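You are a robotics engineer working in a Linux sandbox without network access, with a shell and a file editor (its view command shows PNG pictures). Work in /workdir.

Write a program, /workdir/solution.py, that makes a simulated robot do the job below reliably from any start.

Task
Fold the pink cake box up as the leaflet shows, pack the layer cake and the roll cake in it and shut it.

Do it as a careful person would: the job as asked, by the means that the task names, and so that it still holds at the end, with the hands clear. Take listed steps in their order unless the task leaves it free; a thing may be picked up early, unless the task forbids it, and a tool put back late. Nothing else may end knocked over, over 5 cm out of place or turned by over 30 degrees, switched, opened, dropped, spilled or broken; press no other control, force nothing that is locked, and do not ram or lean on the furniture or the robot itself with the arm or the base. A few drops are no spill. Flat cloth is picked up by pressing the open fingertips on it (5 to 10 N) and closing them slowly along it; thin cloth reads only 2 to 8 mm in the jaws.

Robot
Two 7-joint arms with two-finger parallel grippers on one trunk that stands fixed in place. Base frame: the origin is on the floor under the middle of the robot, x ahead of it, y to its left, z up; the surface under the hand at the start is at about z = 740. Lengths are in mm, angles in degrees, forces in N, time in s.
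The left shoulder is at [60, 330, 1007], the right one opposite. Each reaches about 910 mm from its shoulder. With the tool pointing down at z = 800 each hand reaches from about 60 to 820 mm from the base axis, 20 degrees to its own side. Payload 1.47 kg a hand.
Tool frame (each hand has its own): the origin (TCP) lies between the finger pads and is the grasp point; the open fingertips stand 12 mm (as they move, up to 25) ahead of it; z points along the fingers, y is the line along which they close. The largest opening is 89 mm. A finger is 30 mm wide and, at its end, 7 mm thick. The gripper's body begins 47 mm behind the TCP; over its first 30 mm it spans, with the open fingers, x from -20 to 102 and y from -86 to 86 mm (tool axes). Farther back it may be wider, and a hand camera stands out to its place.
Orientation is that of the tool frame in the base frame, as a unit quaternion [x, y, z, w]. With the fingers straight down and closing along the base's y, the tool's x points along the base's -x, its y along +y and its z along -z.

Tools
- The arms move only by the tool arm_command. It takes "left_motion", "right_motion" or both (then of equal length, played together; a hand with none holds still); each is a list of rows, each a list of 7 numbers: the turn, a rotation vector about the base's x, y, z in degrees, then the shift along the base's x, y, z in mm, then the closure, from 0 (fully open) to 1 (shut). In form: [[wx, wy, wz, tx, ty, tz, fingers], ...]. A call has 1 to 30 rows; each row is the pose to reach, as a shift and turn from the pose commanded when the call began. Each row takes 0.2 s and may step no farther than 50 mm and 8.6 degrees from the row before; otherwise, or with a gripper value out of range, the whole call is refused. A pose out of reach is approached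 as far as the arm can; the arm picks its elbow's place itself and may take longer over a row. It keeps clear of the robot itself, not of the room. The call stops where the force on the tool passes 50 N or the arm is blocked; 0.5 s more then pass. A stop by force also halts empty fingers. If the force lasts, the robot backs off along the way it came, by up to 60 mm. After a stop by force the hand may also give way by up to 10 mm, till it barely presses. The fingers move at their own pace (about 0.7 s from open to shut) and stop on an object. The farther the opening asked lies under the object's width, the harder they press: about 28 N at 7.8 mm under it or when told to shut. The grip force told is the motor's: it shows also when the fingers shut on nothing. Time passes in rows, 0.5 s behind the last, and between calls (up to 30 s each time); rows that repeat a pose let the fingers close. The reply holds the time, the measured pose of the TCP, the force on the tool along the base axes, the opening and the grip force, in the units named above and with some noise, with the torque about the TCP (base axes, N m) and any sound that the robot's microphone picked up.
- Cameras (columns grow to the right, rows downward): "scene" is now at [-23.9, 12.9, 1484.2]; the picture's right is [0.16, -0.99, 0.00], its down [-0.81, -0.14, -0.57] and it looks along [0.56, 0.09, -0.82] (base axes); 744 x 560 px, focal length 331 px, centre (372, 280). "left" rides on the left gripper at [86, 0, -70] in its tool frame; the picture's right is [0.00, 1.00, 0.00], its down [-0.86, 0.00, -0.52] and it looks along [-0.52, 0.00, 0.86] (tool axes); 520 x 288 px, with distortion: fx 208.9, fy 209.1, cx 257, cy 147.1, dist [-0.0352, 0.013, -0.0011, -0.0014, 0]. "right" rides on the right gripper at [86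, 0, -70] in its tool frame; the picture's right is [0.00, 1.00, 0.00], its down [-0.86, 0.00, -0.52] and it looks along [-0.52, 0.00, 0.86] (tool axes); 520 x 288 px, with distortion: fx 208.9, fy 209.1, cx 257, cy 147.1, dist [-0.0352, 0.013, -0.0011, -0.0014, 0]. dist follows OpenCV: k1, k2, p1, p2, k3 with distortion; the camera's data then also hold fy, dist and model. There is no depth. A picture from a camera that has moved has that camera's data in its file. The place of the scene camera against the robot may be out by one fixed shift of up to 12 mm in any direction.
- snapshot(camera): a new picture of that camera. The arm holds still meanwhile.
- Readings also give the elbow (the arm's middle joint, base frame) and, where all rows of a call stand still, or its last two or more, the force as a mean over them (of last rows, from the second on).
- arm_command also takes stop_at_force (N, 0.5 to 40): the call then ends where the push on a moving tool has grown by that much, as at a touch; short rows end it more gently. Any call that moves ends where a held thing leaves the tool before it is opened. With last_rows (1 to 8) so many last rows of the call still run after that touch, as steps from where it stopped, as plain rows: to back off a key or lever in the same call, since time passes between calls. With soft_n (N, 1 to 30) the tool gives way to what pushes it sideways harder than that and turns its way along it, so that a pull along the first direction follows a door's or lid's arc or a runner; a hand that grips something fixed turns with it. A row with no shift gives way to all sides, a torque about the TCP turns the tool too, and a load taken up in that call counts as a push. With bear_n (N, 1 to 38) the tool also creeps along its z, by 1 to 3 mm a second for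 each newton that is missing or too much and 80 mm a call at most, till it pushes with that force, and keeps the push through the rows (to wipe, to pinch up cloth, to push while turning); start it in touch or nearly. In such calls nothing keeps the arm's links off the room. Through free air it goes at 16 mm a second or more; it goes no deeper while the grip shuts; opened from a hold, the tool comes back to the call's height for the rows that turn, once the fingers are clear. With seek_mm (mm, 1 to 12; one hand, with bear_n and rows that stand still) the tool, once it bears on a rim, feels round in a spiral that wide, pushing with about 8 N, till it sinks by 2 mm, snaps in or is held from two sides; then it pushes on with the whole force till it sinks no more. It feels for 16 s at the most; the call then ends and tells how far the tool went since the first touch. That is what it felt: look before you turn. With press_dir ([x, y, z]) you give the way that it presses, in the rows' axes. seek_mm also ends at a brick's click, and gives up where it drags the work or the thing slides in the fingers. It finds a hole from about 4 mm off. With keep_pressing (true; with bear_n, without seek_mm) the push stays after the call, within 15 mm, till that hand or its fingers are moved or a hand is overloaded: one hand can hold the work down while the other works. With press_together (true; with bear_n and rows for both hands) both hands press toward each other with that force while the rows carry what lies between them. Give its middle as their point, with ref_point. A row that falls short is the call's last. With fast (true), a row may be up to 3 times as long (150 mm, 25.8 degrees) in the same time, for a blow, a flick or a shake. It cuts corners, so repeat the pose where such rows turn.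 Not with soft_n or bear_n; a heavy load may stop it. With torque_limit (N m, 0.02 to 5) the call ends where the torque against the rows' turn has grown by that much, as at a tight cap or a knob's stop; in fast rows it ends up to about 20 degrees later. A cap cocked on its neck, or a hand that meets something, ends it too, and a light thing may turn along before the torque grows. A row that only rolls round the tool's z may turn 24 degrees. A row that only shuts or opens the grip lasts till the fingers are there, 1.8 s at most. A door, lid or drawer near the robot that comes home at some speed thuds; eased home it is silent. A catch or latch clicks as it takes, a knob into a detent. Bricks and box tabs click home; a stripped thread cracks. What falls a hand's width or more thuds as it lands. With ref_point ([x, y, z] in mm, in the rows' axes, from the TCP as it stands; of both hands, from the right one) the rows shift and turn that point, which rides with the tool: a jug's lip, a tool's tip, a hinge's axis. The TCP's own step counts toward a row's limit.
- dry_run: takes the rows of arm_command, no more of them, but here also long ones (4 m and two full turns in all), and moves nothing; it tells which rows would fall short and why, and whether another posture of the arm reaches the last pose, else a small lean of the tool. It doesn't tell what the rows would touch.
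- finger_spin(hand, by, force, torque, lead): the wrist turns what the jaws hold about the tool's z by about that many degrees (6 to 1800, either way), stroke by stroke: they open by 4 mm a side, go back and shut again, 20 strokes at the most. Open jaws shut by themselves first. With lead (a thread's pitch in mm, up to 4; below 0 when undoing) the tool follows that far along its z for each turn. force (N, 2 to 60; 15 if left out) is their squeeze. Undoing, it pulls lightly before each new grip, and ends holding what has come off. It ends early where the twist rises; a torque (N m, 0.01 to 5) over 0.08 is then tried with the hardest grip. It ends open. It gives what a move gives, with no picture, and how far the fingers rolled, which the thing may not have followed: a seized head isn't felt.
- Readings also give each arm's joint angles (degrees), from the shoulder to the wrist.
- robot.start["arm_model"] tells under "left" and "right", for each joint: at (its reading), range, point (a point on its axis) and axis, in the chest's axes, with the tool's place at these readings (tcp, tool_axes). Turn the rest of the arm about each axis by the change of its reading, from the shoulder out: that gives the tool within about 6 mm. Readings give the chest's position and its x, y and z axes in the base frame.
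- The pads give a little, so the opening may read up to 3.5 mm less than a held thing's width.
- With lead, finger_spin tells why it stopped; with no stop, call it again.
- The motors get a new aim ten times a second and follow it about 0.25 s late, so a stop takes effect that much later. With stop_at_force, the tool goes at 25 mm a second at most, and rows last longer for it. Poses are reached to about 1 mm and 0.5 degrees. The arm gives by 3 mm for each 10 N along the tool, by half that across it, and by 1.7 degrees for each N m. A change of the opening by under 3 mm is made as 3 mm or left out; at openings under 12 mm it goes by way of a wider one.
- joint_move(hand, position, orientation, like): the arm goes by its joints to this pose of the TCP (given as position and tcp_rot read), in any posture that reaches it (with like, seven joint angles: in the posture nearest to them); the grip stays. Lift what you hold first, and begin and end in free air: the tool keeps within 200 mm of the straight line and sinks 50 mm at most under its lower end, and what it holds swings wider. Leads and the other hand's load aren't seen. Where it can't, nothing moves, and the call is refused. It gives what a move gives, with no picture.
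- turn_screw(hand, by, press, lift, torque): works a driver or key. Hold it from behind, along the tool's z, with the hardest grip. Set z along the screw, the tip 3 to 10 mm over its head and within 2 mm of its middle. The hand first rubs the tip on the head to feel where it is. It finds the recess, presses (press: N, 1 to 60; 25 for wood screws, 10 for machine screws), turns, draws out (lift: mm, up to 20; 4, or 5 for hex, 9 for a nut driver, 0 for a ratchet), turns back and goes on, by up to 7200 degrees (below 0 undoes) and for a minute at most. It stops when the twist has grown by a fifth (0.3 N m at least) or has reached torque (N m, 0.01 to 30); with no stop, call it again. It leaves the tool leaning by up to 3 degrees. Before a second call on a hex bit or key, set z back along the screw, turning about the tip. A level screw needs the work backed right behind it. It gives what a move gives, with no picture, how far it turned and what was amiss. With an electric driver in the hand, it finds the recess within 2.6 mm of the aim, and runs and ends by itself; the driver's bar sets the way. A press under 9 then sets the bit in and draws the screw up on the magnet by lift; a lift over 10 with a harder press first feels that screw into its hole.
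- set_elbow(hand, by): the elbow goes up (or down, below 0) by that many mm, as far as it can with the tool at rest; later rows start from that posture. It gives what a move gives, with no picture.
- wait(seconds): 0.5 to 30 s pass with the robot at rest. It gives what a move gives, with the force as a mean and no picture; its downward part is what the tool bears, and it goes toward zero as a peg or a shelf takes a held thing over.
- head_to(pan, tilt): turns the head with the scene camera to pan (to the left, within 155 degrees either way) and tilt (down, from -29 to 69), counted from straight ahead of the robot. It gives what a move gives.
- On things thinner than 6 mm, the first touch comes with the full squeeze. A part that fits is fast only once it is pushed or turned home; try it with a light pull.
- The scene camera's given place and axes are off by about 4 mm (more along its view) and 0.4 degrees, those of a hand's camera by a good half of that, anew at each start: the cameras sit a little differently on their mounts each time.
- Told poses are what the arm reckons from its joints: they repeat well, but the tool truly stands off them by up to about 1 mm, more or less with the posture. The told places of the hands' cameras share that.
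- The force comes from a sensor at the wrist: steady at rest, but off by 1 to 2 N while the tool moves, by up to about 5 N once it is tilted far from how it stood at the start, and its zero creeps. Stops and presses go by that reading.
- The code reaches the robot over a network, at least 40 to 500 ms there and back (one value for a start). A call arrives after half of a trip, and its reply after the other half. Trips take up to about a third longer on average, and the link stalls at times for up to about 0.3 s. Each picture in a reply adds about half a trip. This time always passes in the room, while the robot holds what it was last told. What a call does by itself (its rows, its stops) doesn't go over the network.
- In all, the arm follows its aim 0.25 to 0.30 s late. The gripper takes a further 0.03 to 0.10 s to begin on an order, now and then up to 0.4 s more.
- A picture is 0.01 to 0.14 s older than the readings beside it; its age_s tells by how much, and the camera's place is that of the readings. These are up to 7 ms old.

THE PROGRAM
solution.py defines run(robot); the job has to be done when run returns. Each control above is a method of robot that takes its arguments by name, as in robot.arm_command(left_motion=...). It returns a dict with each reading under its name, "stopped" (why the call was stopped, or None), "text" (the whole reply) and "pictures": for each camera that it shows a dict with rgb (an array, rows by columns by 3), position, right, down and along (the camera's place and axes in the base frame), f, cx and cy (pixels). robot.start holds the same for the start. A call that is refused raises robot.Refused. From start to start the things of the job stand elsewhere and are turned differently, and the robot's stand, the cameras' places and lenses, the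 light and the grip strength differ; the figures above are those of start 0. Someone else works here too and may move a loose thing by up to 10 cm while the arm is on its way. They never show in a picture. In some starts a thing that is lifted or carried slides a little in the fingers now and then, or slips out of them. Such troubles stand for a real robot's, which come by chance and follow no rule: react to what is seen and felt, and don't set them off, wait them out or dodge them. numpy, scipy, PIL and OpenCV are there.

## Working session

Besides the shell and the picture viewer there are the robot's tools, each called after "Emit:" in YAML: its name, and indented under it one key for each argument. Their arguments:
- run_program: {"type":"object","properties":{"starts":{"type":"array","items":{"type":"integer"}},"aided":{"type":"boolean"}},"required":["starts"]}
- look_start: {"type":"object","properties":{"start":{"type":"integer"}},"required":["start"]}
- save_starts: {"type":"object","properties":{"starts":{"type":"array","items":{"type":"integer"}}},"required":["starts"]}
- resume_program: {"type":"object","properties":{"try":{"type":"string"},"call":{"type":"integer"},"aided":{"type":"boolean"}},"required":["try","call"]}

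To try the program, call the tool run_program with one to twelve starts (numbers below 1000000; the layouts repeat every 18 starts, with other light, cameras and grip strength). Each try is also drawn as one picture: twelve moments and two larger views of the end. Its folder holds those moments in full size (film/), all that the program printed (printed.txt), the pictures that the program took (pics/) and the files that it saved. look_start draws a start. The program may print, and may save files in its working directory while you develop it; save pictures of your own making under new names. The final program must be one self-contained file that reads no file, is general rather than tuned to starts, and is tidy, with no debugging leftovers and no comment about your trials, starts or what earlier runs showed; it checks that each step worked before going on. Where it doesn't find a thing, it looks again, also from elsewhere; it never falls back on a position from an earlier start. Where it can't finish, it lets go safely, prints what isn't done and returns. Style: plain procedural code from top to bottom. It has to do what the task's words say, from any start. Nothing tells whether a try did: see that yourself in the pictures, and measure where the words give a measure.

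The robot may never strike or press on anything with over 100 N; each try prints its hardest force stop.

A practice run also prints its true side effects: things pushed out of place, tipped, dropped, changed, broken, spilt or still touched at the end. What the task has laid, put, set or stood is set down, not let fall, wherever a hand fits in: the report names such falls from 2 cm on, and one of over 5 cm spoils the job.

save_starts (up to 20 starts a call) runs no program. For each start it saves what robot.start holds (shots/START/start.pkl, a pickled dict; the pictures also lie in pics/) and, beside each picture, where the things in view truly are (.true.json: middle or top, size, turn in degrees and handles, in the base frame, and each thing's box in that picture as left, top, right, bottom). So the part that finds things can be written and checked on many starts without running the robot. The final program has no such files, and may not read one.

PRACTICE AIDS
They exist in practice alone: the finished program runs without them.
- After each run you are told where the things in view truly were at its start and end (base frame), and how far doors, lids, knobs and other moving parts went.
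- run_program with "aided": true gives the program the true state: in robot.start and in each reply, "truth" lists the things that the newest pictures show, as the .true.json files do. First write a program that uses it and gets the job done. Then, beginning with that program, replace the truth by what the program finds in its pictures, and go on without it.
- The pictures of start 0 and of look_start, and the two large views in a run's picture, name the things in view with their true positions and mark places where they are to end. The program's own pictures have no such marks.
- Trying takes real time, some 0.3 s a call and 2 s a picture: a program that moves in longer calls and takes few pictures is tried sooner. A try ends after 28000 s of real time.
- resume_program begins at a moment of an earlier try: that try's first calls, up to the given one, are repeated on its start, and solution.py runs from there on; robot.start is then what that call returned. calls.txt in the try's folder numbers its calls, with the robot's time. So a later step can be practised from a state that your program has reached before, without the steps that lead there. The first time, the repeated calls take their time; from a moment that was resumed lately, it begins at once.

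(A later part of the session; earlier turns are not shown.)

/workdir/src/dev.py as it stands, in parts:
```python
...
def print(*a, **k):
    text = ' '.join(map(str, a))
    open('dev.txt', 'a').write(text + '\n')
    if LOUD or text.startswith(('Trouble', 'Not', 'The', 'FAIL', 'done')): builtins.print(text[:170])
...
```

Emit:
run_program:
  starts: [4,6,11,12,217,355,357,322,1,19,24,42]
  aided: true

```text
start 4: the program ran to its end; ended at 102 s after 28 calls; force stops 0; side effects: layer cake broken; picture: runs/164_start4/film.png
truly, at the start (base frame, mm): pink cake box middle [562.0, -28.0, 741.0], turned -108.0 degrees; layer cake middle [671.0, 388.0, 769.0], turned -150.0 degrees; pink cake box inside top [566.0, -29.0, 742.0], turned -108.0 degrees; roll cake middle [711.0, -298.0, 769.0], turned -155.0 degrees; pink cake box left front ear middle [513.0, 116.0, 741.0], turned to -0.0 degrees (shut 90.0, open 0.0); pink cake box front wall middle [474.0, 1.0, 741.0], turned to 0.0 degrees (shut 90.0, open 0.0); pink cake box left outer wall middle [601.0, 91.0, 741.0], turned to 0.0 degrees (shut 90.0, open 0.0); pink cake box left wall top middle [610.0, 121.0, 741.0], turned to 0.0 degrees (shut 90.0, open 0.0); pink cake box left inner wall middle [620.0, 150.0, 741.0], turned to 0.0 degrees (shut 90.0, open 0.0); pink cake box right front ear middle [438.0, -115.0, 741.0], turned to -0.0 degrees (shut 90.0, open 0.0); pink cake box left back ear middle [686.0, 60.0, 741.0], turned to 0.0 degrees (shut 90.0, open 0.0); pink cake box back wall middle [650.0, -57.0, 741.0], turned to -0.0 degrees (shut 90.0, open 0.0); pink cake box right outer wall middle [523.0, -147.0, 741.0], turned to 0.0 degrees (shut 90.0, open 0.0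); pink cake box right wall top middle [513.0, -176.0, 741.0], turned to 0.0 degrees (shut 90.0, open 0.0); black work board middle [671.0, 388.0, 746.0], turned -150.0 degrees
truly, at the end (base frame, mm): pink cake box right front ear middle [438.0, -115.0, 741.0], turned to -0.0 degrees (shut 90.0, open 0.0)
truly, parts that move: pink cake box left front ear turns from 90 (shut) to 0 (open) degrees: -0 at the start, -0 to -0 on the way, -0 at the end; pink cake box front wall turns from 90 (shut) to 0 (open) degrees: 0 at the start, 0 to 0 on the way, 0 at the end; pink cake box left outer wall turns from 90 (shut) to 0 (open) degrees: 0 at the start, 0 to 0 on the way, 0 at the end; pink cake box left wall top turns from 90 (shut) to 0 (open) degrees: 0 at the start, 0 to 0 on the way, 0 at the end; pink cake box left inner wall turns from 90 (shut) to 0 (open) degrees: 0 at the start, 0 to 0 on the way, 0 at the end; pink cake box right front ear turns from 90 (shut) to 0 (open) degrees: -0 at the start, -0 to -0 on the way, -0 at the end; pink cake box left back ear turns from 90 (shut) to 0 (open) degrees: 0 at the start, 0 to 0 on the way, 0 at the end; pink cake box back wall turns from 90 (shut) to 0 (open) degrees: -0 at the start, -0 to -0 on the way, -0 at the end
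l t2.9: 31.3/6.6 31.3/6.9 31.3/6.7
The box is folded, packed and shut.

start 6: the program ran to its end; ended at 100 s after 28 calls; force stops 0; side effects: layer cake broken; picture: runs/164_start6/film.png
truly, at the start (base frame, mm): pink cake box middle [547.0, 90.0, 741.0], turned -106.0 degrees; layer cake middle [638.0, 435.0, 769.0], turned -50.0 degrees; pink cake box inside top [550.0, 88.0, 742.0], turned -106.0 degrees; roll cake middle [618.0, -220.0, 769.0], turned -93.0 degrees; pink cake box right inner wall middle [495.0, -90.0, 741.0], turned to 0.0 degrees (shut 90.0, open 0.0); pink cake box right wall top middle [503.0, -61.0, 741.0], turned to 0.0 degrees (shut 90.0, open 0.0); pink cake box left front ear middle [493.0, 232.0, 741.0], turned to -0.0 degrees (shut 90.0, open 0.0); pink cake box right outer wall middle [512.0, -31.0, 741.0], turned to 0.0 degrees (shut 90.0, open 0.0); pink cake box right front ear middle [425.0, -2.0, 741.0], turned to -0.0 degrees (shut 90.0, open 0.0); pink cake box left inner wall middle [598.0, 269.0, 741.0], turned to 0.0 degrees (shut 90.0, open 0.0); pink cake box left wall top middle [590.0, 240.0, 741.0], turned to 0.0 degrees (shut 90.0, open 0.0); pink cake box left outer wall middle [581.0, 210.0, 741.0], turned to 0.0 degrees (shut 90.0, open 0.0); red work board middle [618.0, -220.0, 746.0], turned -93.0 degrees; pink cake box right back ear middle [600.0, -53.0, 741.0], turned to 0.0 degrees (shut 90.0, open 0.0); black work board middle [638.0, 435.0, 746.0], turned -50.0 degrees; pink cake box front wall middle [458.0, 115.0, 741.0], turned to 0.0 degrees (shut 90.0, open 0.0)
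truly, at the end (base frame, mm): 
truly, parts that move: pink cake box right inner wall turns from 90 (shut) to 0 (open) degrees: 0 at the start, 0 to 0 on the way, 0 at the end; pink cake box right wall top turns from 90 (shut) to 0 (open) degrees: 0 at the start, 0 to 0 on the way, 0 at the end; pink cake box left front ear turns from 90 (shut) to 0 (open) degrees: -0 at the start, -0 to -0 on the way, -0 at the end; pink cake box right outer wall turns from 90 (shut) to 0 (open) degrees: 0 at the start, 0 to 0 on the way, 0 at the end; pink cake box right front ear turns from 90 (shut) to 0 (open) degrees: -0 at the start, -0 to -0 on the way, -0 at the end; pink cake box left inner wall turns from 90 (shut) to 0 (open) degrees: 0 at the start, 0 to 0 on the way, 0 at the end; pink cake box left wall top turns from 90 (shut) to 0 (open) degrees: 0 at the start, 0 to 0 on the way, 0 at the end; pink cake box left outer wall turns from 90 (shut) to 0 (open) degrees: 0 at the start, 0 to 0 on the way, 0 at the end
l t2.9: 31.3/6.2 31.3/6.1 31.3/5.7
The box is folded, packed and shut.

start 11: the program ran to its end; ended at 92 s after 28 calls; force stops 0; side effects: layer cake broken; picture: runs/164_start11/film.png
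truly, at the start (base frame, mm): pink cake box middle [448.0, -61.0, 741.0], turned -58.0 degrees; layer cake middle [550.0, 293.0, 769.0], turned 99.0 degrees; pink cake box inside top [451.0, -59.0, 742.0], turned -58.0 degrees; roll cake middle [561.0, -373.0, 769.0], turned 14.0 degrees; pink cake box left back ear middle [461.0, 91.0, 741.0], turned to 0.0 degrees (shut 90.0, open 0.0); pink cake box left lid wing middle [548.0, 131.0, 741.0], turned to 0.0 degrees (shut 90.0, open 0.0); pink cake box left outer wall middle [382.0, 45.0, 741.0], turned to 0.0 degrees (shut 90.0, open 0.0); pink cake box right front ear middle [435.0, -212.0, 741.0], turned to -0.0 degrees (shut 90.0, open 0.0); pink cake box left wall top middle [365.0, 72.0, 741.0], turned to 0.0 degrees (shut 90.0, open 0.0); pink cake box back wall middle [526.0, -12.0, 741.0], turned to -0.0 degrees (shut 90.0, open 0.0); pink cake box left inner wall middle [349.0, 98.0, 741.0], turned to 0.0 degrees (shut 90.0, open 0.0); pink cake box lid middle [604.0, 37.0, 741.0], turned to 0.0 degrees (shut 90.0, open 0.0); pink cake box right inner wall middle [547.0, -219.0, 741.0], turned to 0.0 degrees (shut 90.0, open 0.0); pink cake box right wall top middle [530.0, -193.0, 741.0], turned to 0.0 degrees (shut 90.0, open 0.0); pink cake box right outer wall middle [514.0, -167.0, 741.0], turned to 0.0 degrees (shut 90.0, open 0.0); red work board middle [561.0, -373.0, 746.0], turned 14.0 degrees
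truly, at the end (base frame, mm): pink cake box middle [448.0, -61.0, 741.0], turned -58.0 degrees; pink cake box right front ear middle [435.0, -212.0, 741.0], turned to -0.0 degrees (shut 90.0, open 0.0); pink cake box front wall middle [369.0, -109.0, 741.0], turned to 0.0 degrees (shut 90.0, open 0.0); pink cake box left inner wall middle [349.0, 98.0, 741.0], turned to 0.0 degrees (shut 90.0, open 0.0)
truly, parts that move: pink cake box left back ear turns from 90 (shut) to 0 (open) degrees: 0 at the start, 0 to 0 on the way, 0 at the end; pink cake box left lid wing turns from 90 (shut) to 0 (open) degrees: 0 at the start, 0 to 0 on the way, 0 at the end; pink cake box left outer wall turns from 90 (shut) to 0 (open) degrees: 0 at the start, 0 to 0 on the way, 0 at the end; pink cake box right front ear turns from 90 (shut) to 0 (open) degrees: -0 at the start, -0 to -0 on the way, -0 at the end; pink cake box left wall top turns from 90 (shut) to 0 (open) degrees: 0 at the start, 0 to 0 on the way, 0 at the end; pink cake box back wall turns from 90 (shut) to 0 (open) degrees: -0 at the start, -0 to -0 on the way, -0 at the end; pink cake box left inner wall turns from 90 (shut) to 0 (open) degrees: 0 at the start, 0 to 0 on the way, 0 at the end; pink cake box lid turns from 90 (shut) to 0 (open) degrees: 0 at the start, 0 to 0 on the way, 0 at the end
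l t2.6: 31.6/6.7 31.2/6.5 31.2/7.1
The box is folded, packed and shut.

start 12: the program ran to its end; ended at 95 s after 28 calls; force stops 0; side effects: none; picture: runs/164_start12/film.png
truly, at the start (base frame, mm): pink cake box middle [494.0, 118.0, 741.0], turned -109.0 degrees; layer cake middle [633.0, 423.0, 769.0], turned -23.0 degrees; pink cake box inside top [498.0, 117.0, 742.0], turned -109.0 degrees; roll cake middle [572.0, -272.0, 769.0], turned -15.0 degrees; pink cake box right inner wall middle [434.0, -59.0, 741.0], turned to 0.0 degrees (shut 90.0, open 0.0); pink cake box left front ear middle [446.0, 262.0, 741.0], turned to -0.0 degrees (shut 90.0, open 0.0); pink cake box right wall top middle [444.0, -30.0, 741.0], turned to 0.0 degrees (shut 90.0, open 0.0); pink cake box right outer wall middle [454.0, 0.0, 741.0], turned to 0.0 degrees (shut 90.0, open 0.0); pink cake box left inner wall middle [554.0, 295.0, 741.0], turned to 0.0 degrees (shut 90.0, open 0.0); pink cake box left wall top middle [544.0, 266.0, 741.0], turned to 0.0 degrees (shut 90.0, open 0.0); pink cake box right back ear middle [542.0, -26.0, 741.0], turned to 0.0 degrees (shut 90.0, open 0.0); pink cake box left outer wall middle [534.0, 237.0, 741.0], turned to 0.0 degrees (shut 90.0, open 0.0); red work board middle [572.0, -272.0, 746.0], turned -15.0 degrees; pink cake box right front ear middle [369.0, 32.0, 741.0], turned to -0.0 degrees (shut 90.0, open 0.0); pink cake box front wall middle [407.0, 147.0, 741.0], turned to 0.0 degrees (shut 90.0, open 0.0); pink cake box right lid wing middle [636.0, -45.0, 741.0], turned to 0.0 degrees (shut 90.0, open 0.0)
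truly, at the end (base frame, mm): pink cake box middle [494.0, 118.0, 741.0], turned -109.0 degrees; pink cake box left front ear middle [446.0, 262.0, 741.0], turned to -0.0 degrees (shut 90.0, open 0.0); pink cake box front wall middle [407.0, 147.0, 741.0], turned to 0.0 degrees (shut 90.0, open 0.0)
truly, parts that move: pink cake box right inner wall turns from 90 (shut) to 0 (open) degrees: 0 at the start, 0 to 0 on the way, 0 at the end; pink cake box left front ear turns from 90 (shut) to 0 (open) degrees: -0 at the start, -0 to -0 on the way, -0 at the end; pink cake box right wall top turns from 90 (shut) to 0 (open) degrees: 0 at the start, 0 to 0 on the way, 0 at the end; pink cake box right outer wall turns from 90 (shut) to 0 (open) degrees: 0 at the start, 0 to 0 on the way, 0 at the end; pink cake box left inner wall turns from 90 (shut) to 0 (open) degrees: 0 at the start, 0 to 0 on the way, 0 at the end; pink cake box left wall top turns from 90 (shut) to 0 (open) degrees: 0 at the start, 0 to 0 on the way, 0 at the end; pink cake box right back ear turns from 90 (shut) to 0 (open) degrees: 0 at the start, 0 to 0 on the way, 0 at the end; pink cake box left outer wall turns from 90 (shut) to 0 (open) degrees: 0 at the start, 0 to 0 on the way, 0 at the end
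l t2.7: 32.0/6.4 32.0/6.6 32.0/6.5
The box is folded, packed and shut.

start 217: the program ran to its end; ended at 93 s after 28 calls; force stops 0; side effects: layer cake broken; picture: runs/164_start217/film.png
truly, at the start (base frame, mm): pink cake box middle [550.0, -13.0, 741.0], turned -92.0 degrees; layer cake middle [731.0, 365.0, 769.0], turned -19.0 degrees; pink cake box inside top [554.0, -13.0, 742.0], turned -92.0 degrees; roll cake middle [679.0, -310.0, 769.0], turned -159.0 degrees; pink cake box right front ear middle [454.0, -131.0, 741.0], turned to -0.0 degrees (shut 90.0, open 0.0); pink cake box right inner wall middle [542.0, -200.0, 741.0], turned to 0.0 degrees (shut 90.0, open 0.0); pink cake box right wall top middle [544.0, -169.0, 741.0], turned to 0.0 degrees (shut 90.0, open 0.0); pink cake box right outer wall middle [545.0, -138.0, 741.0], turned to 0.0 degrees (shut 90.0, open 0.0); pink cake box front wall middle [458.0, -9.0, 741.0], turned to 0.0 degrees (shut 90.0, open 0.0); pink cake box right back ear middle [636.0, -138.0, 741.0], turned to 0.0 degrees (shut 90.0, open 0.0); red work board middle [679.0, -310.0, 746.0], turned -159.0 degrees
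truly, at the end (base frame, mm): 
truly, parts that move: pink cake box right front ear turns from 90 (shut) to 0 (open) degrees: -0 at the start, -0 to -0 on the way, -0 at the end; pink cake box right inner wall turns from 90 (shut) to 0 (open) degrees: 0 at the start, 0 to 0 on the way, 0 at the end; pink cake box right wall top turns from 90 (shut) to 0 (open) degrees: 0 at the start, 0 to 0 on the way, 0 at the end; pink cake box right outer wall turns from 90 (shut) to 0 (open) degrees: 0 at the start, 0 to 0 on the way, 0 at the end; pink cake box front wall turns from 90 (shut) to 0 (open) degrees: 0 at the start, 0 to 0 on the way, 0 at the end; pink cake box right back ear turns from 90 (shut) to 0 (open) degrees: 0 at the start, 0 to 0 on the way, 0 at the end; pink cake box left front ear turns from 90 (shut) to 0 (open) degrees: -0 at the start, -0 to -0 on the way, -0 at the end; pink cake box left inner wall turns from 90 (shut) to 0 (open) degrees: 0 at the start, 0 to 0 on the way, 0 at the end
l t3.4: 31.9/6.2 31.9/6.3 31.9/6.2
The box is folded, packed and shut.

start 355: the program ran to its end; ended at 100 s after 28 calls; force stops 0; side effects: none; picture: runs/164_start355/film.png
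truly, at the start (base frame, mm): pink cake box middle [447.0, -61.0, 741.0], turned -110.0 degrees; layer cake middle [680.0, 242.0, 769.0], turned -165.0 degrees; pink cake box inside top [451.0, -63.0, 742.0], turned -110.0 degrees; roll cake middle [637.0, -284.0, 771.0], turned 15.0 degrees; pink cake box right back ear middle [491.0, -207.0, 741.0], turned to -0.0 degrees (shut 90.0, open 0.0); pink cake box right inner wall middle [383.0, -237.0, 741.0], turned to 0.0 degrees (shut 90.0, open 0.0); pink cake box right wall top middle [394.0, -208.0, 741.0], turned to 0.0 degrees (shut 90.0, open 0.0); pink cake box right lid wing middle [585.0, -228.0, 741.0], turned to -0.1 degrees (shut 90.0, open 0.0); pink cake box right outer wall middle [404.0, -179.0, 741.0], turned to -0.0 degrees (shut 90.0, open 0.0); red work board middle [637.0, -284.0, 747.0], turned 14.0 degrees; pink cake box back wall middle [534.0, -93.0, 741.0], turned to 0.0 degrees (shut 90.0, open 0.0); pink cake box right front ear middle [320.0, -144.0, 741.0], turned to -0.0 degrees (shut 90.0, open 0.0); pink cake box lid middle [620.0, -124.0, 741.0], turned to -0.0 degrees (shut 90.0, open 0.0); pink cake box tuck flap middle [703.0, -154.0, 741.0], turned to 0.0 degrees (shut 90.0, open 0.0); pink cake box front wall middle [360.0, -30.0, 741.0], turned to 0.0 degrees (shut 90.0, open 0.0); pink cake box left lid wing middle [660.0, -22.0, 741.0], turned to -0.0 degrees (shut 90.0, open 0.0)
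truly, at the end (base frame, mm): pink cake box middle [447.0, -61.0, 741.0], turned -110.0 degrees; pink cake box right inner wall middle [383.0, -237.0, 741.0], turned to 0.0 degrees (shut 90.0, open 0.0); pink cake box right wall top middle [394.0, -208.0, 741.0], turned to 0.0 degrees (shut 90.0, open 0.0); pink cake box right outer wall middle [404.0, -179.0, 741.0], turned to -0.0 degrees (shut 90.0, open 0.0); pink cake box right front ear middle [320.0, -144.0, 741.0], turned to -0.0 degrees (shut 90.0, open 0.0); pink cake box left front ear middle [403.0, 84.0, 741.0], turned to 0.0 degrees (shut 90.0, open 0.0)
truly, parts that move: pink cake box right back ear turns from 90 (shut) to 0 (open) degrees: -0 at the start, -0 to -0 on the way, -0 at the end; pink cake box right inner wall turns from 90 (shut) to 0 (open) degrees: 0 at the start, 0 to 0 on the way, 0 at the end; pink cake box right wall top turns from 90 (shut) to 0 (open) degrees: 0 at the start, 0 to 0 on the way, 0 at the end; pink cake box right lid wing turns from 90 (shut) to 0 (open) degrees: -0.1 at the start, -0.1 to -0.1 on the way, -0.1 at the end; pink cake box right outer wall turns from 90 (shut) to 0 (open) degrees: -0 at the start, -0 to -0 on the way, -0 at the end; pink cake box back wall turns from 90 (shut) to 0 (open) degrees: 0 at the start, 0 to 0 on the way, 0 at the end; pink cake box right front ear turns from 90 (shut) to 0 (open) degrees: -0 at the start, -0 to -0 on the way, -0 at the end; pink cake box lid turns from 90 (shut) to 0 (open) degrees: -0 at the start, -0 to -0 on the way, -0 at the end
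l t2.8: 31.7/7.2 31.7/7.4 31.7/7.5
The box is folded, packed and shut.

start 357: the program ran to its end; ended at 93 s after 28 calls; force stops 0; side effects: none; picture: runs/164_start357/film.png
truly, at the start (base frame, mm): pink cake box middle [395.0, -30.0, 741.0], turned -79.0 degrees; layer cake middle [528.0, 333.0, 769.0], turned 39.0 degrees; pink cake box inside top [399.0, -29.0, 742.0], turned -79.0 degrees; roll cake middle [599.0, -320.0, 769.0], turned 43.0 degrees; pink cake box right outer wall middle [420.0, -152.0, 741.0], turned to 0.0 degrees (shut 90.0, open 0.0); pink cake box right wall top middle [426.0, -183.0, 741.0], turned to 0.0 degrees (shut 90.0, open 0.0); pink cake box left back ear middle [460.0, 108.0, 741.0], turned to 0.0 degrees (shut 90.0, open 0.0); black work board middle [528.0, 333.0, 746.0], turned 39.0 degrees; pink cake box right inner wall middle [432.0, -213.0, 741.0], turned to 0.0 degrees (shut 90.0, open 0.0); pink cake box left lid wing middle [556.0, 114.0, 741.0], turned to 0.0 degrees (shut 90.0, open 0.0); pink cake box right back ear middle [508.0, -131.0, 741.0], turned to 0.0 degrees (shut 90.0, open 0.0); pink cake box left inner wall middle [358.0, 154.0, 741.0], turned to 0.0 degrees (shut 90.0, open 0.0); pink cake box right front ear middle [330.0, -167.0, 741.0], turned to -0.0 degrees (shut 90.0, open 0.0); pink cake box left wall top middle [364.0, 123.0, 741.0], turned to 0.0 degrees (shut 90.0, open 0.0); pink cake box left outer wall middle [370.0, 93.0, 741.0], turned to 0.0 degrees (shut 90.0, open 0.0); pink cake box back wall middle [486.0, -11.0, 741.0], turned to -0.0 degrees (shut 90.0, open 0.0)
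truly, at the end (base frame, mm): pink cake box middle [395.0, -30.0, 741.0], turned -79.0 degrees; pink cake box right inner wall middle [432.0, -213.0, 741.0], turned to 0.0 degrees (shut 90.0, open 0.0); pink cake box right front ear middle [330.0, -167.0, 741.0], turned to -0.0 degrees (shut 90.0, open 0.0); pink cake box right wall top middle [426.0, -183.0, 741.0], turned to 0.0 degrees (shut 90.0, open 0.0); pink cake box left inner wall middle [358.0, 154.0, 741.0], turned to 0.0 degrees (shut 90.0, open 0.0); pink cake box right outer wall middle [420.0, -152.0, 741.0], turned to 0.0 degrees (shut 90.0, open 0.0); pink cake box left wall top middle [364.0, 123.0, 741.0], turned to 0.0 degrees (shut 90.0, open 0.0); pink cake box left outer wall middle [370.0, 93.0, 741.0], turned to 0.0 degrees (shut 90.0, open 0.0)
truly, parts that move: pink cake box right outer wall turns from 90 (shut) to 0 (open) degrees: 0 at the start, 0 to 0 on the way, 0 at the end; pink cake box right wall top turns from 90 (shut) to 0 (open) degrees: 0 at the start, 0 to 0 on the way, 0 at the end; pink cake box left back ear turns from 90 (shut) to 0 (open) degrees: 0 at the start, 0 to 0 on the way, 0 at the end; pink cake box right inner wall turns from 90 (shut) to 0 (open) degrees: 0 at the start, 0 to 0 on the way, 0 at the end; pink cake box left lid wing turns from 90 (shut) to 0 (open) degrees: 0 at the start, 0 to 0 on the way, 0 at the end; pink cake box right back ear turns from 90 (shut) to 0 (open) degrees: 0 at the start, 0 to 0 on the way, 0 at the end; pink cake box left inner wall turns from 90 (shut) to 0 (open) degrees: 0 at the start, 0 to 0 on the way, 0 at the end; pink cake box right front ear turns from 90 (shut) to 0 (open) degrees: -0 at the start, -0 to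 -0 on the way, -0 at the end
l t2.6: 31.3/7.6 31.3/7.5 31.3/7.2
The box is folded, packed and shut.

start 322: the program ran to its end; ended at 106 s after 28 calls; force stops 0; side effects: none; picture: runs/164_start322/film.png
truly, at the start (base frame, mm): pink cake box middle [539.0, 96.0, 741.0], turned -58.0 degrees; layer cake middle [681.0, 433.0, 769.0], turned -65.0 degrees; pink cake box inside top [542.0, 98.0, 742.0], turned -58.0 degrees; roll cake middle [705.0, -133.0, 769.0], turned 30.0 degrees; pink cake box left inner wall middle [439.0, 255.0, 741.0], turned to 0.0 degrees (shut 90.0, open 0.0); pink cake box left wall top middle [456.0, 228.0, 741.0], turned to 0.0 degrees (shut 90.0, open 0.0); pink cake box left back ear middle [551.0, 247.0, 741.0], turned to 0.0 degrees (shut 90.0, open 0.0); pink cake box left outer wall middle [472.0, 202.0, 741.0], turned to 0.0 degrees (shut 90.0, open 0.0); pink cake box left lid wing middle [639.0, 287.0, 741.0], turned to 0.0 degrees (shut 90.0, open 0.0); pink cake box left front ear middle [397.0, 151.0, 741.0], turned to -0.0 degrees (shut 90.0, open 0.0); pink cake box back wall middle [617.0, 145.0, 741.0], turned to -0.0 degrees (shut 90.0, open 0.0); black work board middle [681.0, 433.0, 746.0], turned -65.0 degrees; pink cake box lid middle [695.0, 193.0, 741.0], turned to 0.0 degrees (shut 90.0, open 0.0); pink cake box front wall middle [460.0, 47.0, 741.0], turned to 0.0 degrees (shut 90.0, open 0.0); pink cake box tuck flap middle [769.0, 240.0, 741.0], turned to -0.0 degrees (shut 90.0, open 0.0)
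truly, at the end (base frame, mm): pink cake box left inner wall middle [439.0, 255.0, 741.0], turned to 0.0 degrees (shut 90.0, open 0.0); pink cake box left wall top middle [456.0, 228.0, 741.0], turned to 0.0 degrees (shut 90.0, open 0.0); pink cake box left outer wall middle [472.0, 202.0, 741.0], turned to 0.0 degrees (shut 90.0, open 0.0); pink cake box left front ear middle [397.0, 151.0, 741.0], turned to -0.0 degrees (shut 90.0, open 0.0)
truly, parts that move: pink cake box left inner wall turns from 90 (shut) to 0 (open) degrees: 0 at the start, 0 to 0 on the way, 0 at the end; pink cake box left wall top turns from 90 (shut) to 0 (open) degrees: 0 at the start, 0 to 0 on the way, 0 at the end; pink cake box left back ear turns from 90 (shut) to 0 (open) degrees: 0 at the start, 0 to 0 on the way, 0 at the end; pink cake box left outer wall turns from 90 (shut) to 0 (open) degrees: 0 at the start, 0 to 0 on the way, 0 at the end; pink cake box left lid wing turns from 90 (shut) to 0 (open) degrees: 0 at the start, 0 to 0 on the way, 0 at the end; pink cake box left front ear turns from 90 (shut) to 0 (open) degrees: -0 at the start, -0 to -0 on the way, -0 at the end; pink cake box back wall turns from 90 (shut) to 0 (open) degrees: -0 at the start, -0 to -0 on the way, -0 at the end; pink cake box lid turns from 90 (shut) to 0 (open) degrees: 0 at the start, 0 to 0 on the way, 0 at the end
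l t3.1: 31.6/7.3 31.6/7.2 31.6/7.7
The box is folded, packed and shut.

start 1: the program ran to its end; ended at 96 s after 28 calls; force stops 0; side effects: none; picture: runs/164_start1/film.png
truly, at the start (base frame, mm): pink cake box middle [550.0, -13.0, 741.0], turned -92.0 degrees; layer cake middle [731.0, 365.0, 769.0], turned -19.0 degrees; pink cake box inside top [554.0, -13.0, 742.0], turned -92.0 degrees; roll cake middle [679.0, -310.0, 769.0], turned -159.0 degrees
truly, at the end (base frame, mm): 
truly, parts that move: pink cake box left front ear turns from 90 (shut) to 0 (open) degrees: -0 at the start, -0 to -0 on the way, -0 at the end; pink cake box left inner wall turns from 90 (shut) to 0 (open) degrees: 0 at the start, 0 to 0 on the way, 0 at the end; pink cake box right inner wall turns from 90 (shut) to 0 (open) degrees: 0 at the start, 0 to 0 on the way, 0 at the end; pink cake box right front ear turns from 90 (shut) to 0 (open) degrees: -0 at the start, -0 to -0 on the way, -0 at the end; pink cake box right wall top turns from 90 (shut) to 0 (open) degrees: 0 at the start, 0 to 0 on the way, 0 at the end; pink cake box left back ear turns from 90 (shut) to 0 (open) degrees: 0 at the start, 0 to 0 on the way, 0 at the end; pink cake box left lid wing turns from 90 (shut) to 0 (open) degrees: 0 at the start, 0 to 0 on the way, 0 at the end; pink cake box left wall top turns from 90 (shut) to 0 (open) degrees: 0 at the start, 0 to 0 on the way, 0 at the end
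l t2.9: 32.3/6.9 32.3/6.5 32.3/7.0
The box is folded, packed and shut.

start 19: the program ran to its end; ended at 99 s after 28 calls; force stops 0; side effects: none; picture: runs/164_start19/film.png
truly, at the start (base frame, mm): pink cake box middle [550.0, -13.0, 741.0], turned -92.0 degrees; layer cake middle [731.0, 365.0, 769.0], turned -19.0 degrees; pink cake box inside top [554.0, -13.0, 742.0], turned -92.0 degrees; roll cake middle [679.0, -310.0, 769.0], turned -159.0 degrees
truly, at the end (base frame, mm): 
truly, parts that move: pink cake box left front ear turns from 90 (shut) to 0 (open) degrees: -0 at the start, -0 to -0 on the way, -0 at the end; pink cake box left inner wall turns from 90 (shut) to 0 (open) degrees: 0 at the start, 0 to 0 on the way, 0 at the end; pink cake box right inner wall turns from 90 (shut) to 0 (open) degrees: 0 at the start, 0 to 0 on the way, 0 at the end; pink cake box right front ear turns from 90 (shut) to 0 (open) degrees: -0 at the start, -0 to -0 on the way, -0 at the end; pink cake box right wall top turns from 90 (shut) to 0 (open) degrees: 0 at the start, 0 to 0 on the way, 0 at the end; pink cake box left back ear turns from 90 (shut) to 0 (open) degrees: 0 at the start, 0 to 0 on the way, 0 at the end; pink cake box left lid wing turns from 90 (shut) to 0 (open) degrees: 0 at the start, 0 to 0 on the way, 0 at the end; pink cake box left wall top turns from 90 (shut) to 0 (open) degrees: 0 at the start, 0 to 0 on the way, 0 at the end
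l t2.8: 32.7/6.6 32.7/6.6 32.7/6.6
The box is folded, packed and shut.

start 24: the program ran to its end; ended at 95 s after 28 calls; force stops 0; side effects: none; picture: runs/164_start24/film.png
truly, at the start (base frame, mm): pink cake box middle [547.0, 90.0, 741.0], turned -106.0 degrees; layer cake middle [638.0, 435.0, 769.0], turned -50.0 degrees; pink cake box inside top [550.0, 88.0, 742.0], turned -106.0 degrees; roll cake middle [618.0, -220.0, 769.0], turned -93.0 degrees; pink cake box right inner wall middle [495.0, -90.0, 741.0], turned to 0.0 degrees (shut 90.0, open 0.0); pink cake box right wall top middle [503.0, -61.0, 741.0], turned to 0.0 degrees (shut 90.0, open 0.0); pink cake box right outer wall middle [512.0, -31.0, 741.0], turned to 0.0 degrees (shut 90.0, open 0.0); pink cake box right front ear middle [425.0, -2.0, 741.0], turned to -0.0 degrees (shut 90.0, open 0.0); pink cake box right back ear middle [600.0, -53.0, 741.0], turned to 0.0 degrees (shut 90.0, open 0.0); red work board middle [618.0, -220.0, 746.0], turned -93.0 degrees; pink cake box front wall middle [458.0, 115.0, 741.0], turned to 0.0 degrees (shut 90.0, open 0.0); pink cake box left front ear middle [493.0, 232.0, 741.0], turned to -0.0 degrees (shut 90.0, open 0.0); pink cake box back wall middle [635.0, 64.0, 741.0], turned to -0.0 degrees (shut 90.0, open 0.0); pink cake box right lid wing middle [695.0, -67.0, 741.0], turned to 0.0 degrees (shut 90.0, open 0.0); pink cake box left outer wall middle [581.0, 210.0, 741.0], turned to 0.0 degrees (shut 90.0, open 0.0); pink cake box left wall top middle [590.0, 240.0, 741.0], turned to 0.0 degrees (shut 90.0, open 0.0)
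truly, at the end (base frame, mm): 
truly, parts that move: pink cake box right inner wall turns from 90 (shut) to 0 (open) degrees: 0 at the start, 0 to 0 on the way, 0 at the end; pink cake box right wall top turns from 90 (shut) to 0 (open) degrees: 0 at the start, 0 to 0 on the way, 0 at the end; pink cake box right outer wall turns from 90 (shut) to 0 (open) degrees: 0 at the start, 0 to 0 on the way, 0 at the end; pink cake box right front ear turns from 90 (shut) to 0 (open) degrees: -0 at the start, -0 to -0 on the way, -0 at the end; pink cake box right back ear turns from 90 (shut) to 0 (open) degrees: 0 at the start, 0 to 0 on the way, 0 at the end; pink cake box front wall turns from 90 (shut) to 0 (open) degrees: 0 at the start, 0 to 0 on the way, 0 at the end; pink cake box left front ear turns from 90 (shut) to 0 (open) degrees: -0 at the start, -0 to -0 on the way, -0 at the end; pink cake box back wall turns from 90 (shut) to 0 (open) degrees: -0 at the start, -0 to -0 on the way, -0 at the end
l t2.7: 31.9/7.4 31.9/7.0 31.9/7.2
The box is folded, packed and shut.

start 42: the program ran to its end; ended at 93 s after 28 calls; force stops 0; side effects: none; picture: runs/164_start42/film.png
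truly, at the start (base frame, mm): pink cake box middle [547.0, 90.0, 741.0], turned -106.0 degrees; layer cake middle [638.0, 435.0, 769.0], turned -50.0 degrees; pink cake box inside top [550.0, 88.0, 742.0], turned -106.0 degrees; roll cake middle [618.0, -220.0, 769.0], turned -93.0 degrees
truly, at the end (base frame, mm): pink cake box front wall middle [458.0, 115.0, 741.0], turned to 0.0 degrees (shut 90.0, open 0.0)
truly, parts that move: pink cake box left front ear turns from 90 (shut) to 0 (open) degrees: -0 at the start, -0 to -0 on the way, -0 at the end; pink cake box left inner wall turns from 90 (shut) to 0 (open) degrees: 0 at the start, 0 to 0 on the way, 0 at the end; pink cake box left wall top turns from 90 (shut) to 0 (open) degrees: 0 at the start, 0 to 0 on the way, 0 at the end; pink cake box left outer wall turns from 90 (shut) to 0 (open) degrees: 0 at the start, 0 to 0 on the way, 0 at the end; pink cake box front wall turns from 90 (shut) to 0 (open) degrees: 0 at the start, 0 to 0 on the way, 0 at the end; pink cake box left back ear turns from 90 (shut) to 0 (open) degrees: 0 at the start, 0 to 0 on the way, 0 at the end; pink cake box left lid wing turns from 90 (shut) to 0 (open) degrees: 0 at the start, 0 to 0 on the way, 0 at the end; pink cake box back wall turns from 90 (shut) to 0 (open) degrees: -0 at the start, -0 to -0 on the way, -0 at the end
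l t2.6: 31.5/7.4 31.5/7.2 31.5/7.0
The box is folded, packed and shut.
```

```bash
cd /workdir; ls -d runs/157* runs/155* runs/156*; tail -22 runs/$(ls runs | grep '^157' | head -1)/solution.py; for d in runs/157*; do echo $d; head -3 $d/printed.txt | cut -c1-250; done; cat tmp/ts.py
```

```text
runs/155_start1
runs/155_start11
runs/155_start217
runs/155_start357
runs/155_start6
runs/156_start11
runs/156_start217
runs/157_start11
runs/157_start12
runs/157_start217
runs/157_start322
runs/157_start355
runs/157_start357
runs/157_start4
runs/157_start6
ROUNDS, BY = 7, 9.4
def pack_and_shut():
    for s, name in ((1, 'layer cake'), (-1, 'roll cake')): series(s, name, WAYS, ROUNDS, BY)
def pack_and_shut():
    s, name = 1, 'layer cake'
    p, R = at_cake(s, name)(-28); play({s: [(p, R, 64)]}, mm=15, hold=2)
    def go(o, hold=2, dz=0, **k): return play({s: [(p + (0, 0, dz), R, o)]}, hold=hold, **k)
    asked, out = 32.6, []
    for k in range(25):
        go(47); go(asked, 6)
        F = np.mean([_call('wait', seconds=0.5)['left_gripper_force'] for _ in range(3)]); w = reading(s, 'gripper_width'); resync(s)
        out.append('%.1f/%.1f' % (w, F))
        if F < 0.3 * (42 - w): 
            out.append('PULSE')
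            try:
                play({s: [(p + (0, 0, 15), R, asked)]}, mm=5, hold=2); _call('wait', seconds=8)
                photograph('left'); out.append('z%.0f F%.1f' % (TRUE[name][2], reading(s, 'gripper_force')))
                go(asked, 0, 0, mm=5)
            except RuntimeError as e: out.append(str(e)[:50])
            break
    builtins.print(len(out), ' '.join(out[-8:]))
    go(56); shift(s, vec(0, 0, 80), 56)
runs/157_start11
4 33.5/5.7 32.8/1.3 PULSE z752 F1.4
The box is folded, packed and shut.
runs/157_start12
5 33.3/4.5 33.7/3.9 33.3/1.3 PULSE z752 F0.7
The box is folded, packed and shut.
runs/157_start217
6 33.9/5.2 33.9/5.5 33.9/5.1 33.1/1.6 PULSE z767 F1.9
The box is folded, packed and shut.
runs/157_start322
9 34.0/6.0 33.2/3.3 33.6/3.1 34.0/3.3 33.2/4.0 32.8/1.2 PULSE z752 F1.7
The box is folded, packed and shut.
runs/157_start355
3 33.1/1.4 PULSE z752 F1.7
The box is folded, packed and shut.
runs/157_start357
5 33.5/4.0 34.1/3.9 32.9/1.7 PULSE z767 F1.6
The box is folded, packed and shut.
runs/157_start4
3 33.3/2.5 PULSE z766 F2.8
The box is folded, packed and shut.
runs/157_start6
3 32.6/1.0 PULSE z752 F1.1
The box is folded, packed and shut.
import pickle,sys,numpy as np,cv2,re
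from PIL import Image, ImageDraw
def gap_series(run):
    out=pickle.load(open(f'/workdir/runs/{run}/series.pkl','rb'))
    calls=[l.split() for l in open(f'/workdir/runs/{run}/calls.txt')]
    snaps=[float(c[1]) for c in calls if c[3]=='snapshot']
    ref=cv2.cvtColor(out[0][3][-1][2],cv2.COLOR_RGB2GRAY).astype(np.float32)
    # finger knuckle templates
    boxes=[(165,200,30,75),(165,200,185,230)]
    def measure(im):
        g=cv2.cvtColor(im,cv2.COLOR_RGB2GRAY).astype(np.float32); xs=[]
        for y0,y1,x0,x1 in boxes:
            T=cv2.resize(ref[y0:y1,x0:x1],None,fx=6,fy=6,interpolation=cv2.INTER_CUBIC)
            I=cv2.resize(g[y0-8:y1+8,x0-28:x1+28],None,fx=6,fy=6,interpolation=cv2.INTER_CUBIC)
            m=cv2.matchTemplate(I,T,cv2.TM_CCOEFF_NORMED); y,x=np.unravel_index(m.argmax(),m.shape)
            if 0<x<m.shape[1]-1: a,b,c=m[y,x-1:x+2]; x=x+0.5*(a-c)/(a-2*b+c)
            xs.append(x/6-28)
        return xs[1]-xs[0]
    res=[]
    for asked,t0,S,pics in out:
        ts=[t for t in snaps if t>=t0+S[0][0]-0.06][:len(pics)]
        res.append((asked,S,[((p[0] if p[0] else t)-p[1]-t0,measure(p[2])) for t,p in zip(ts,pics)]))
    k=np.polyfit([r[2][-1][1] for r in res],[r[1][-1][1] for r in res],1)
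    return [(a,S,[(t,np.polyval(k,g)) for t,g in P]) for a,S,P in res]
if __name__=='__main__':
  for run in sys.argv[1:]:
    print(run)
    for a,S,P in gap_series(run):
        print('%.1f'%a,'t%.2f w%.1f F%.1f |'%S[0],' '.join('%.2f:%.1f'%p for p in P),'| w%.1f F%.1f'%S[-1][1:])
```

```bash
cd /workdir && cat xi0.py | sed -n 10,60p; tail -6 runs/$(ls runs | grep '^162' | head -1)/solution.py; cat tmp/tally2.py; for d in runs/163*; do echo $d; head -2 $d/printed.txt | cut -c1-200; done
```

```text
def rows(s, R, **k):
    """rows: (opening, along tool x, up)"""
    x = state[s][1][:, 0]
    r = _call('arm_command', **{HAND[s] + '_motion': [[0, 0, 0, x[0] * a, x[1] * a, z, 1 - o / 89] for o, a, z in R]}, **k)
    return 'S' + re.search(r'row (\d+)', r['stopped']).group(1) if r['stopped'] else ''
def settle(s, n=3):
    F = np.mean([_call('wait', seconds=0.5)[HAND[s] + '_gripper_force'] for _ in range(n)])
    return reading(s, 'gripper_width'), F
def series(s, name, depth, ways, rounds):
    rng = np.random.default_rng(int.from_bytes(os.urandom(4), 'little')); w0, out, level, tune = 42, [], 5.3, 0
    photograph('scene'); T = TRUE[name]
    play({s: [waypoint(vec(*T[:2], 110), down(s * ((s * T[3] + 135) % 180 - 135)), 64, (0, 0, 0))]}, hold=2); photograph(HAND[s])
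    for k in np.concatenate([rng.permutation(list(ways)) for _ in range(rounds)]):
        call('wait', seconds=0.5); c = cake_true(name); yaw = s * ((s * c['yaw'] + 135) % 180 - 135)
        p, R, _ = waypoint(vec(*c['centre'][:2], 12 + CAKE_HEIGHT[name] - depth) + turn(yaw) @ vec(0, rng.uniform(-1, 1), 0), down(yaw + rng.uniform(-1, 1)), 40, (0, 0, 0))
        play({s: [(p, R, 54)]}, hold=1, mm=20); play({s: [(p, R, w0 + 6)]}, hold=2)
        if tune: k = TUNE
        ways[k](s, w0); w, F = settle(s, 2); w, F = settle(s, 3); resync(s); resync(-s)
        rows(s, [(54, 0, 0)]); resync(s); state[s] = (*state[s][:2], 54)
        pulse = F < level - 2.0
        open('trials.txt', 'a').write('%s %s %d %d %.1f %.1f %d\n' % (name[0], k, w0, tune, w - w0, F, pulse))
        if tune and not (tune > 1 and F < 2.6):
            step = round((5.2 - F) / 0.6); w0 -= step; level = F + 0.55 * step; tune = 0
        elif tune: w0 -= 4; tune += 1
        elif pulse: w0 -= 4; tune = 1
        else: level += 0.3 * (F - level)
        if w0 < 26: break
    shift(s, vec(0, 0, 80), 56)
def pack_and_shut():
    for s, name, depth in ((1, 'layer cake', 28), (-1, 'roll cake', 24)): series(s, name, depth, WAYS, ROUNDS)
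def ramp(*depths): return lambda s, w0: timed_rows(s, [w0 - d for d in depths] + [w0 - depths[-1]] * 2)
def timed_rows(s, openings):
    """The other hand's motion paces the rows."""
    t = state['reading']['time_s']; n = len(openings)
    r = _call('arm_command', **{HAND[s] + '_motion': [[0, 0, 0, 0, 0, 0, 1 - o / 89] for o in openings],
                                HAND[-s] + '_motion': [[0, 0, 0, 0, 0, 6 * ((n - i + 1) % 2), 1] for i in range(n)]})
    return 'S' * bool(r['stopped']) + 't%.1f:' % (r['time_s'] - t)
    t = state['reading']['time_s']; n = len(openings)
    r = _call('arm_command', **{HAND[s] + '_motion': [[0, 0, 0, 0, 0, 0, 1 - o / 89] for o in openings],
                                HAND[-s] + '_motion': [[0, 0, 0, 0, 0, 6 * ((n - i + 1) % 2), 1] for i in range(n)]})
    return 'S' * bool(r['stopped']) + 't%.1f:' % (r['time_s'] - t)
WAYS = dict(P=ramp(-1, 1, 3, 5, 7, 9), Q=ramp(*range(-1, 10)), R=ramp(0, 3, 6, 9), U=ramp(-1, 0, 1, 2, 9), V=ramp(5, 6, 7, 8, 9))
ROUNDS, TUNE = 8, 'Q'
import sys,glob,collections,numpy as np
N=collections.defaultdict(lambda:np.zeros((4,2),int))
for r in sys.argv[1:]:
    for d in sorted(glob.glob(f'/workdir/runs/{r}_*')):
        try: L=[l.split() for l in open(d+'/trials.txt')]
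        except FileNotFoundError: continue
        last=None
        for c,k,w0,tune,w,F,p in L:
            F=float(F); w0=int(w0)
            if c!=last: level=5.5; last=c; pw=42
            level+=0.55*(pw-w0) if tune=='0' else 0; pw=w0
            if tune=='0':
                b=int(np.digitize(level,[4,5,6.5])); N[k][b]+=(int(p),1)
                if p=='0': level+=0.5*(F-level)
            else: level=F
for k in sorted(N): print(k,' '.join('%s %d/%d'%(n,*v) for n,v in zip(('<4','4-5','5-6.5','>6.5'),N[k])))
runs/163_start11
l V31.2/7.4 V31.2/7.3 V31.2/5.9 V31.2/6.2 V31.6/5.8 V31.2/6.4 V31.2/6.1 V30.4/2.1!
r W32.8/7.9 W32.4/8.1 W32.4/7.7 W31.6/4.5 W31.6/4.3 W32.0/4.2 W31.6/2.7!
runs/163_start12
l V31.7/7.9 V31.7/8.4 V32.0/7.2 V31.7/8.1 V32.0/7.0 V32.0/6.9 V31.4/8.1 V30.4/2.0!
r W32.7/7.4 W32.3/4.5 W31.4/3.3!
runs/163_start217
l V31.9/7.2 V31.9/7.0 V31.9/6.6 V31.6/6.8 V31.6/6.9 V31.6/6.8 V31.6/6.9 V31.6/6.5 V31.6/6.8 V31.6/6.9
r W32.8/6.5 W32.5/6.6 W32.5/6.2 W32.5/6.3 W32.5/5.5 W32.5/5.5 W32.5/6.1 W32.5/5.8 W32.5/4.6 W32.8/4.0
runs/163_start355
l V31.7/6.9 V31.7/7.0 V31.7/7.4 V31.7/6.5 V31.7/7.2 V31.2/7.5 V31.7/7.0 V31.2/7.4 V31.7/6.6 V31.7/6.0
r W33.1/8.0 W32.9/8.1 W32.9/8.1 W32.9/8.2 W33.1/7.2 W32.9/7.9 W32.9/8.0 W32.9/7.5 W32.9/7.7 W32.9/7.4
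runs/163_start6
l V29.9/3.6!
r W31.3/2.4!
```

```bash
cd /workdir && cat > tmp/tally3.py <<'E'
import sys,glob,collections,numpy as np
B=[4,4.5,5,5.5,6,6.5,7]
N=collections.defaultdict(lambda:np.zeros((len(B)+1,2),int))
for r in sys.argv[1:]:
    for d in sorted(glob.glob(f'/workdir/runs/{r}_*')):
        try: L=[l.split() for l in open(d+'/trials.txt')]
        except FileNotFoundError: continue
        last=None
        for c,k,w0,tune,w,F,p in L:
            F=float(F); w0=int(w0)
            if c!=last: level=5.5; last=c; pw=42
            level+=0.55*(pw-w0) if tune=='0' else 0; pw=w0
            if tune=='0':
                b=int(np.digitize(level,B)); N[k][b]+=(int(p),1); N['all'][b]+=(int(p),1)
                if p=='0': level+=0.5*(F-level)
            else: level=F
print(B)
for k in sorted(N): print(k,' '.join('%d/%d'%tuple(v) for v in N[k]))
E
python3 tmp/tally3.py 162; python3 tmp/tally3.py 161;  ls -d runs/162*; head -30 runs/162_start6/trials.txt; head -30 runs/162_start11/trials.txt
```

```text
[4, 4.5, 5, 5.5, 6, 6.5, 7]
P 1/10 2/4 1/5 9/21 5/12 0/4 0/2 0/15
Q 0/6 0/4 0/3 7/23 7/13 0/5 0/0 0/18
R 1/10 1/1 3/5 16/25 9/12 1/6 0/2 0/14
U 1/8 0/5 5/8 13/23 1/7 0/1 0/4 0/15
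V 0/8 0/5 0/3 2/19 6/17 0/3 0/4 1/15
all 3/42 3/19 9/24 47/111 28/61 1/19 0/12 1/77
[4, 4.5, 5, 5.5, 6, 6.5, 7]
runs/162_start11
runs/162_start12
runs/162_start217
runs/162_start355
runs/162_start357
runs/162_start6
l Q 42 0 -8.7 1.5 1
l Q 38 1 -8.4 4.6 0
l R 37 0 -8.1 1.0 1
l Q 33 1 -7.8 5.4 0
l U 33 0 -8.5 2.1 1
l Q 29 1 -7.2 7.9 0
l R 34 0 -9.5 2.0 1
l Q 30 1 -7.9 6.0 0
l P 31 0 -8.9 3.7 0
l V 31 0 -8.6 3.0 0
l U 31 0 -8.6 2.0 1
l Q 27 1 -6.9 8.7 0
l V 33 0 -10.2 1.9 1
l Q 29 1 -7.9 5.0 0
l Q 29 0 -7.9 5.3 0
l U 29 0 -8.6 2.7 1
r Q 42 0 -7.7 5.8 0
r V 42 0 -8.0 5.5 0
r U 42 0 -9.4 6.5 0
r P 42 0 -8.3 4.8 0
r R 42 0 -8.3 1.1 1
r Q 38 1 -8.1 4.4 0
r P 37 0 -7.8 6.1 0
r Q 37 0 -7.8 5.8 0
r V 37 0 -9.1 2.3 1
r Q 33 1 -7.8 7.6 0
r U 37 0 -10.1 4.0 0
r R 37 0 -8.1 1.4 1
r Q 33 1 -7.5 5.7 0
r P 34 0 -8.2 5.5 0
l V 42 0 -7.7 5.9 0
l R 42 0 -9.2 1.6 1
l Q 38 1 -8.0 4.9 0
l Q 38 0 -8.4 4.6 0
l U 38 0 -8.4 1.7 1
l Q 34 1 -7.5 5.7 0
l R 35 0 -8.5 2.0 1
l Q 31 1 -7.2 7.8 0
l V 35 0 -9.3 2.3 1
l Q 31 1 -8.0 6.7 0
l R 34 0 -7.9 1.2 1
l Q 30 1 -7.4 6.6 0
l V 32 0 -8.2 4.1 0
l Q 32 0 -8.2 4.0 0
l P 32 0 -8.2 2.2 1
l Q 28 1 -7.3 8.7 0
l Q 34 0 -8.6 0.7 1
l Q 30 1 -8.2 4.7 0
l U 29 0 -7.6 5.9 0
l V 29 0 -7.6 6.4 0
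l R 29 0 -7.6 5.7 0
l Q 29 0 -7.6 6.0 0
l U 29 0 -7.6 5.7 0
l V 29 0 -7.6 6.3 0
l P 29 0 -7.6 6.0 0
l V 29 0 -7.6 6.2 0
l Q 29 0 -7.9 7.1 0
l U 29 0 -7.6 6.0 0
l P 29 0 -7.9 6.2 0
l R 29 0 -7.9 6.4 0
```

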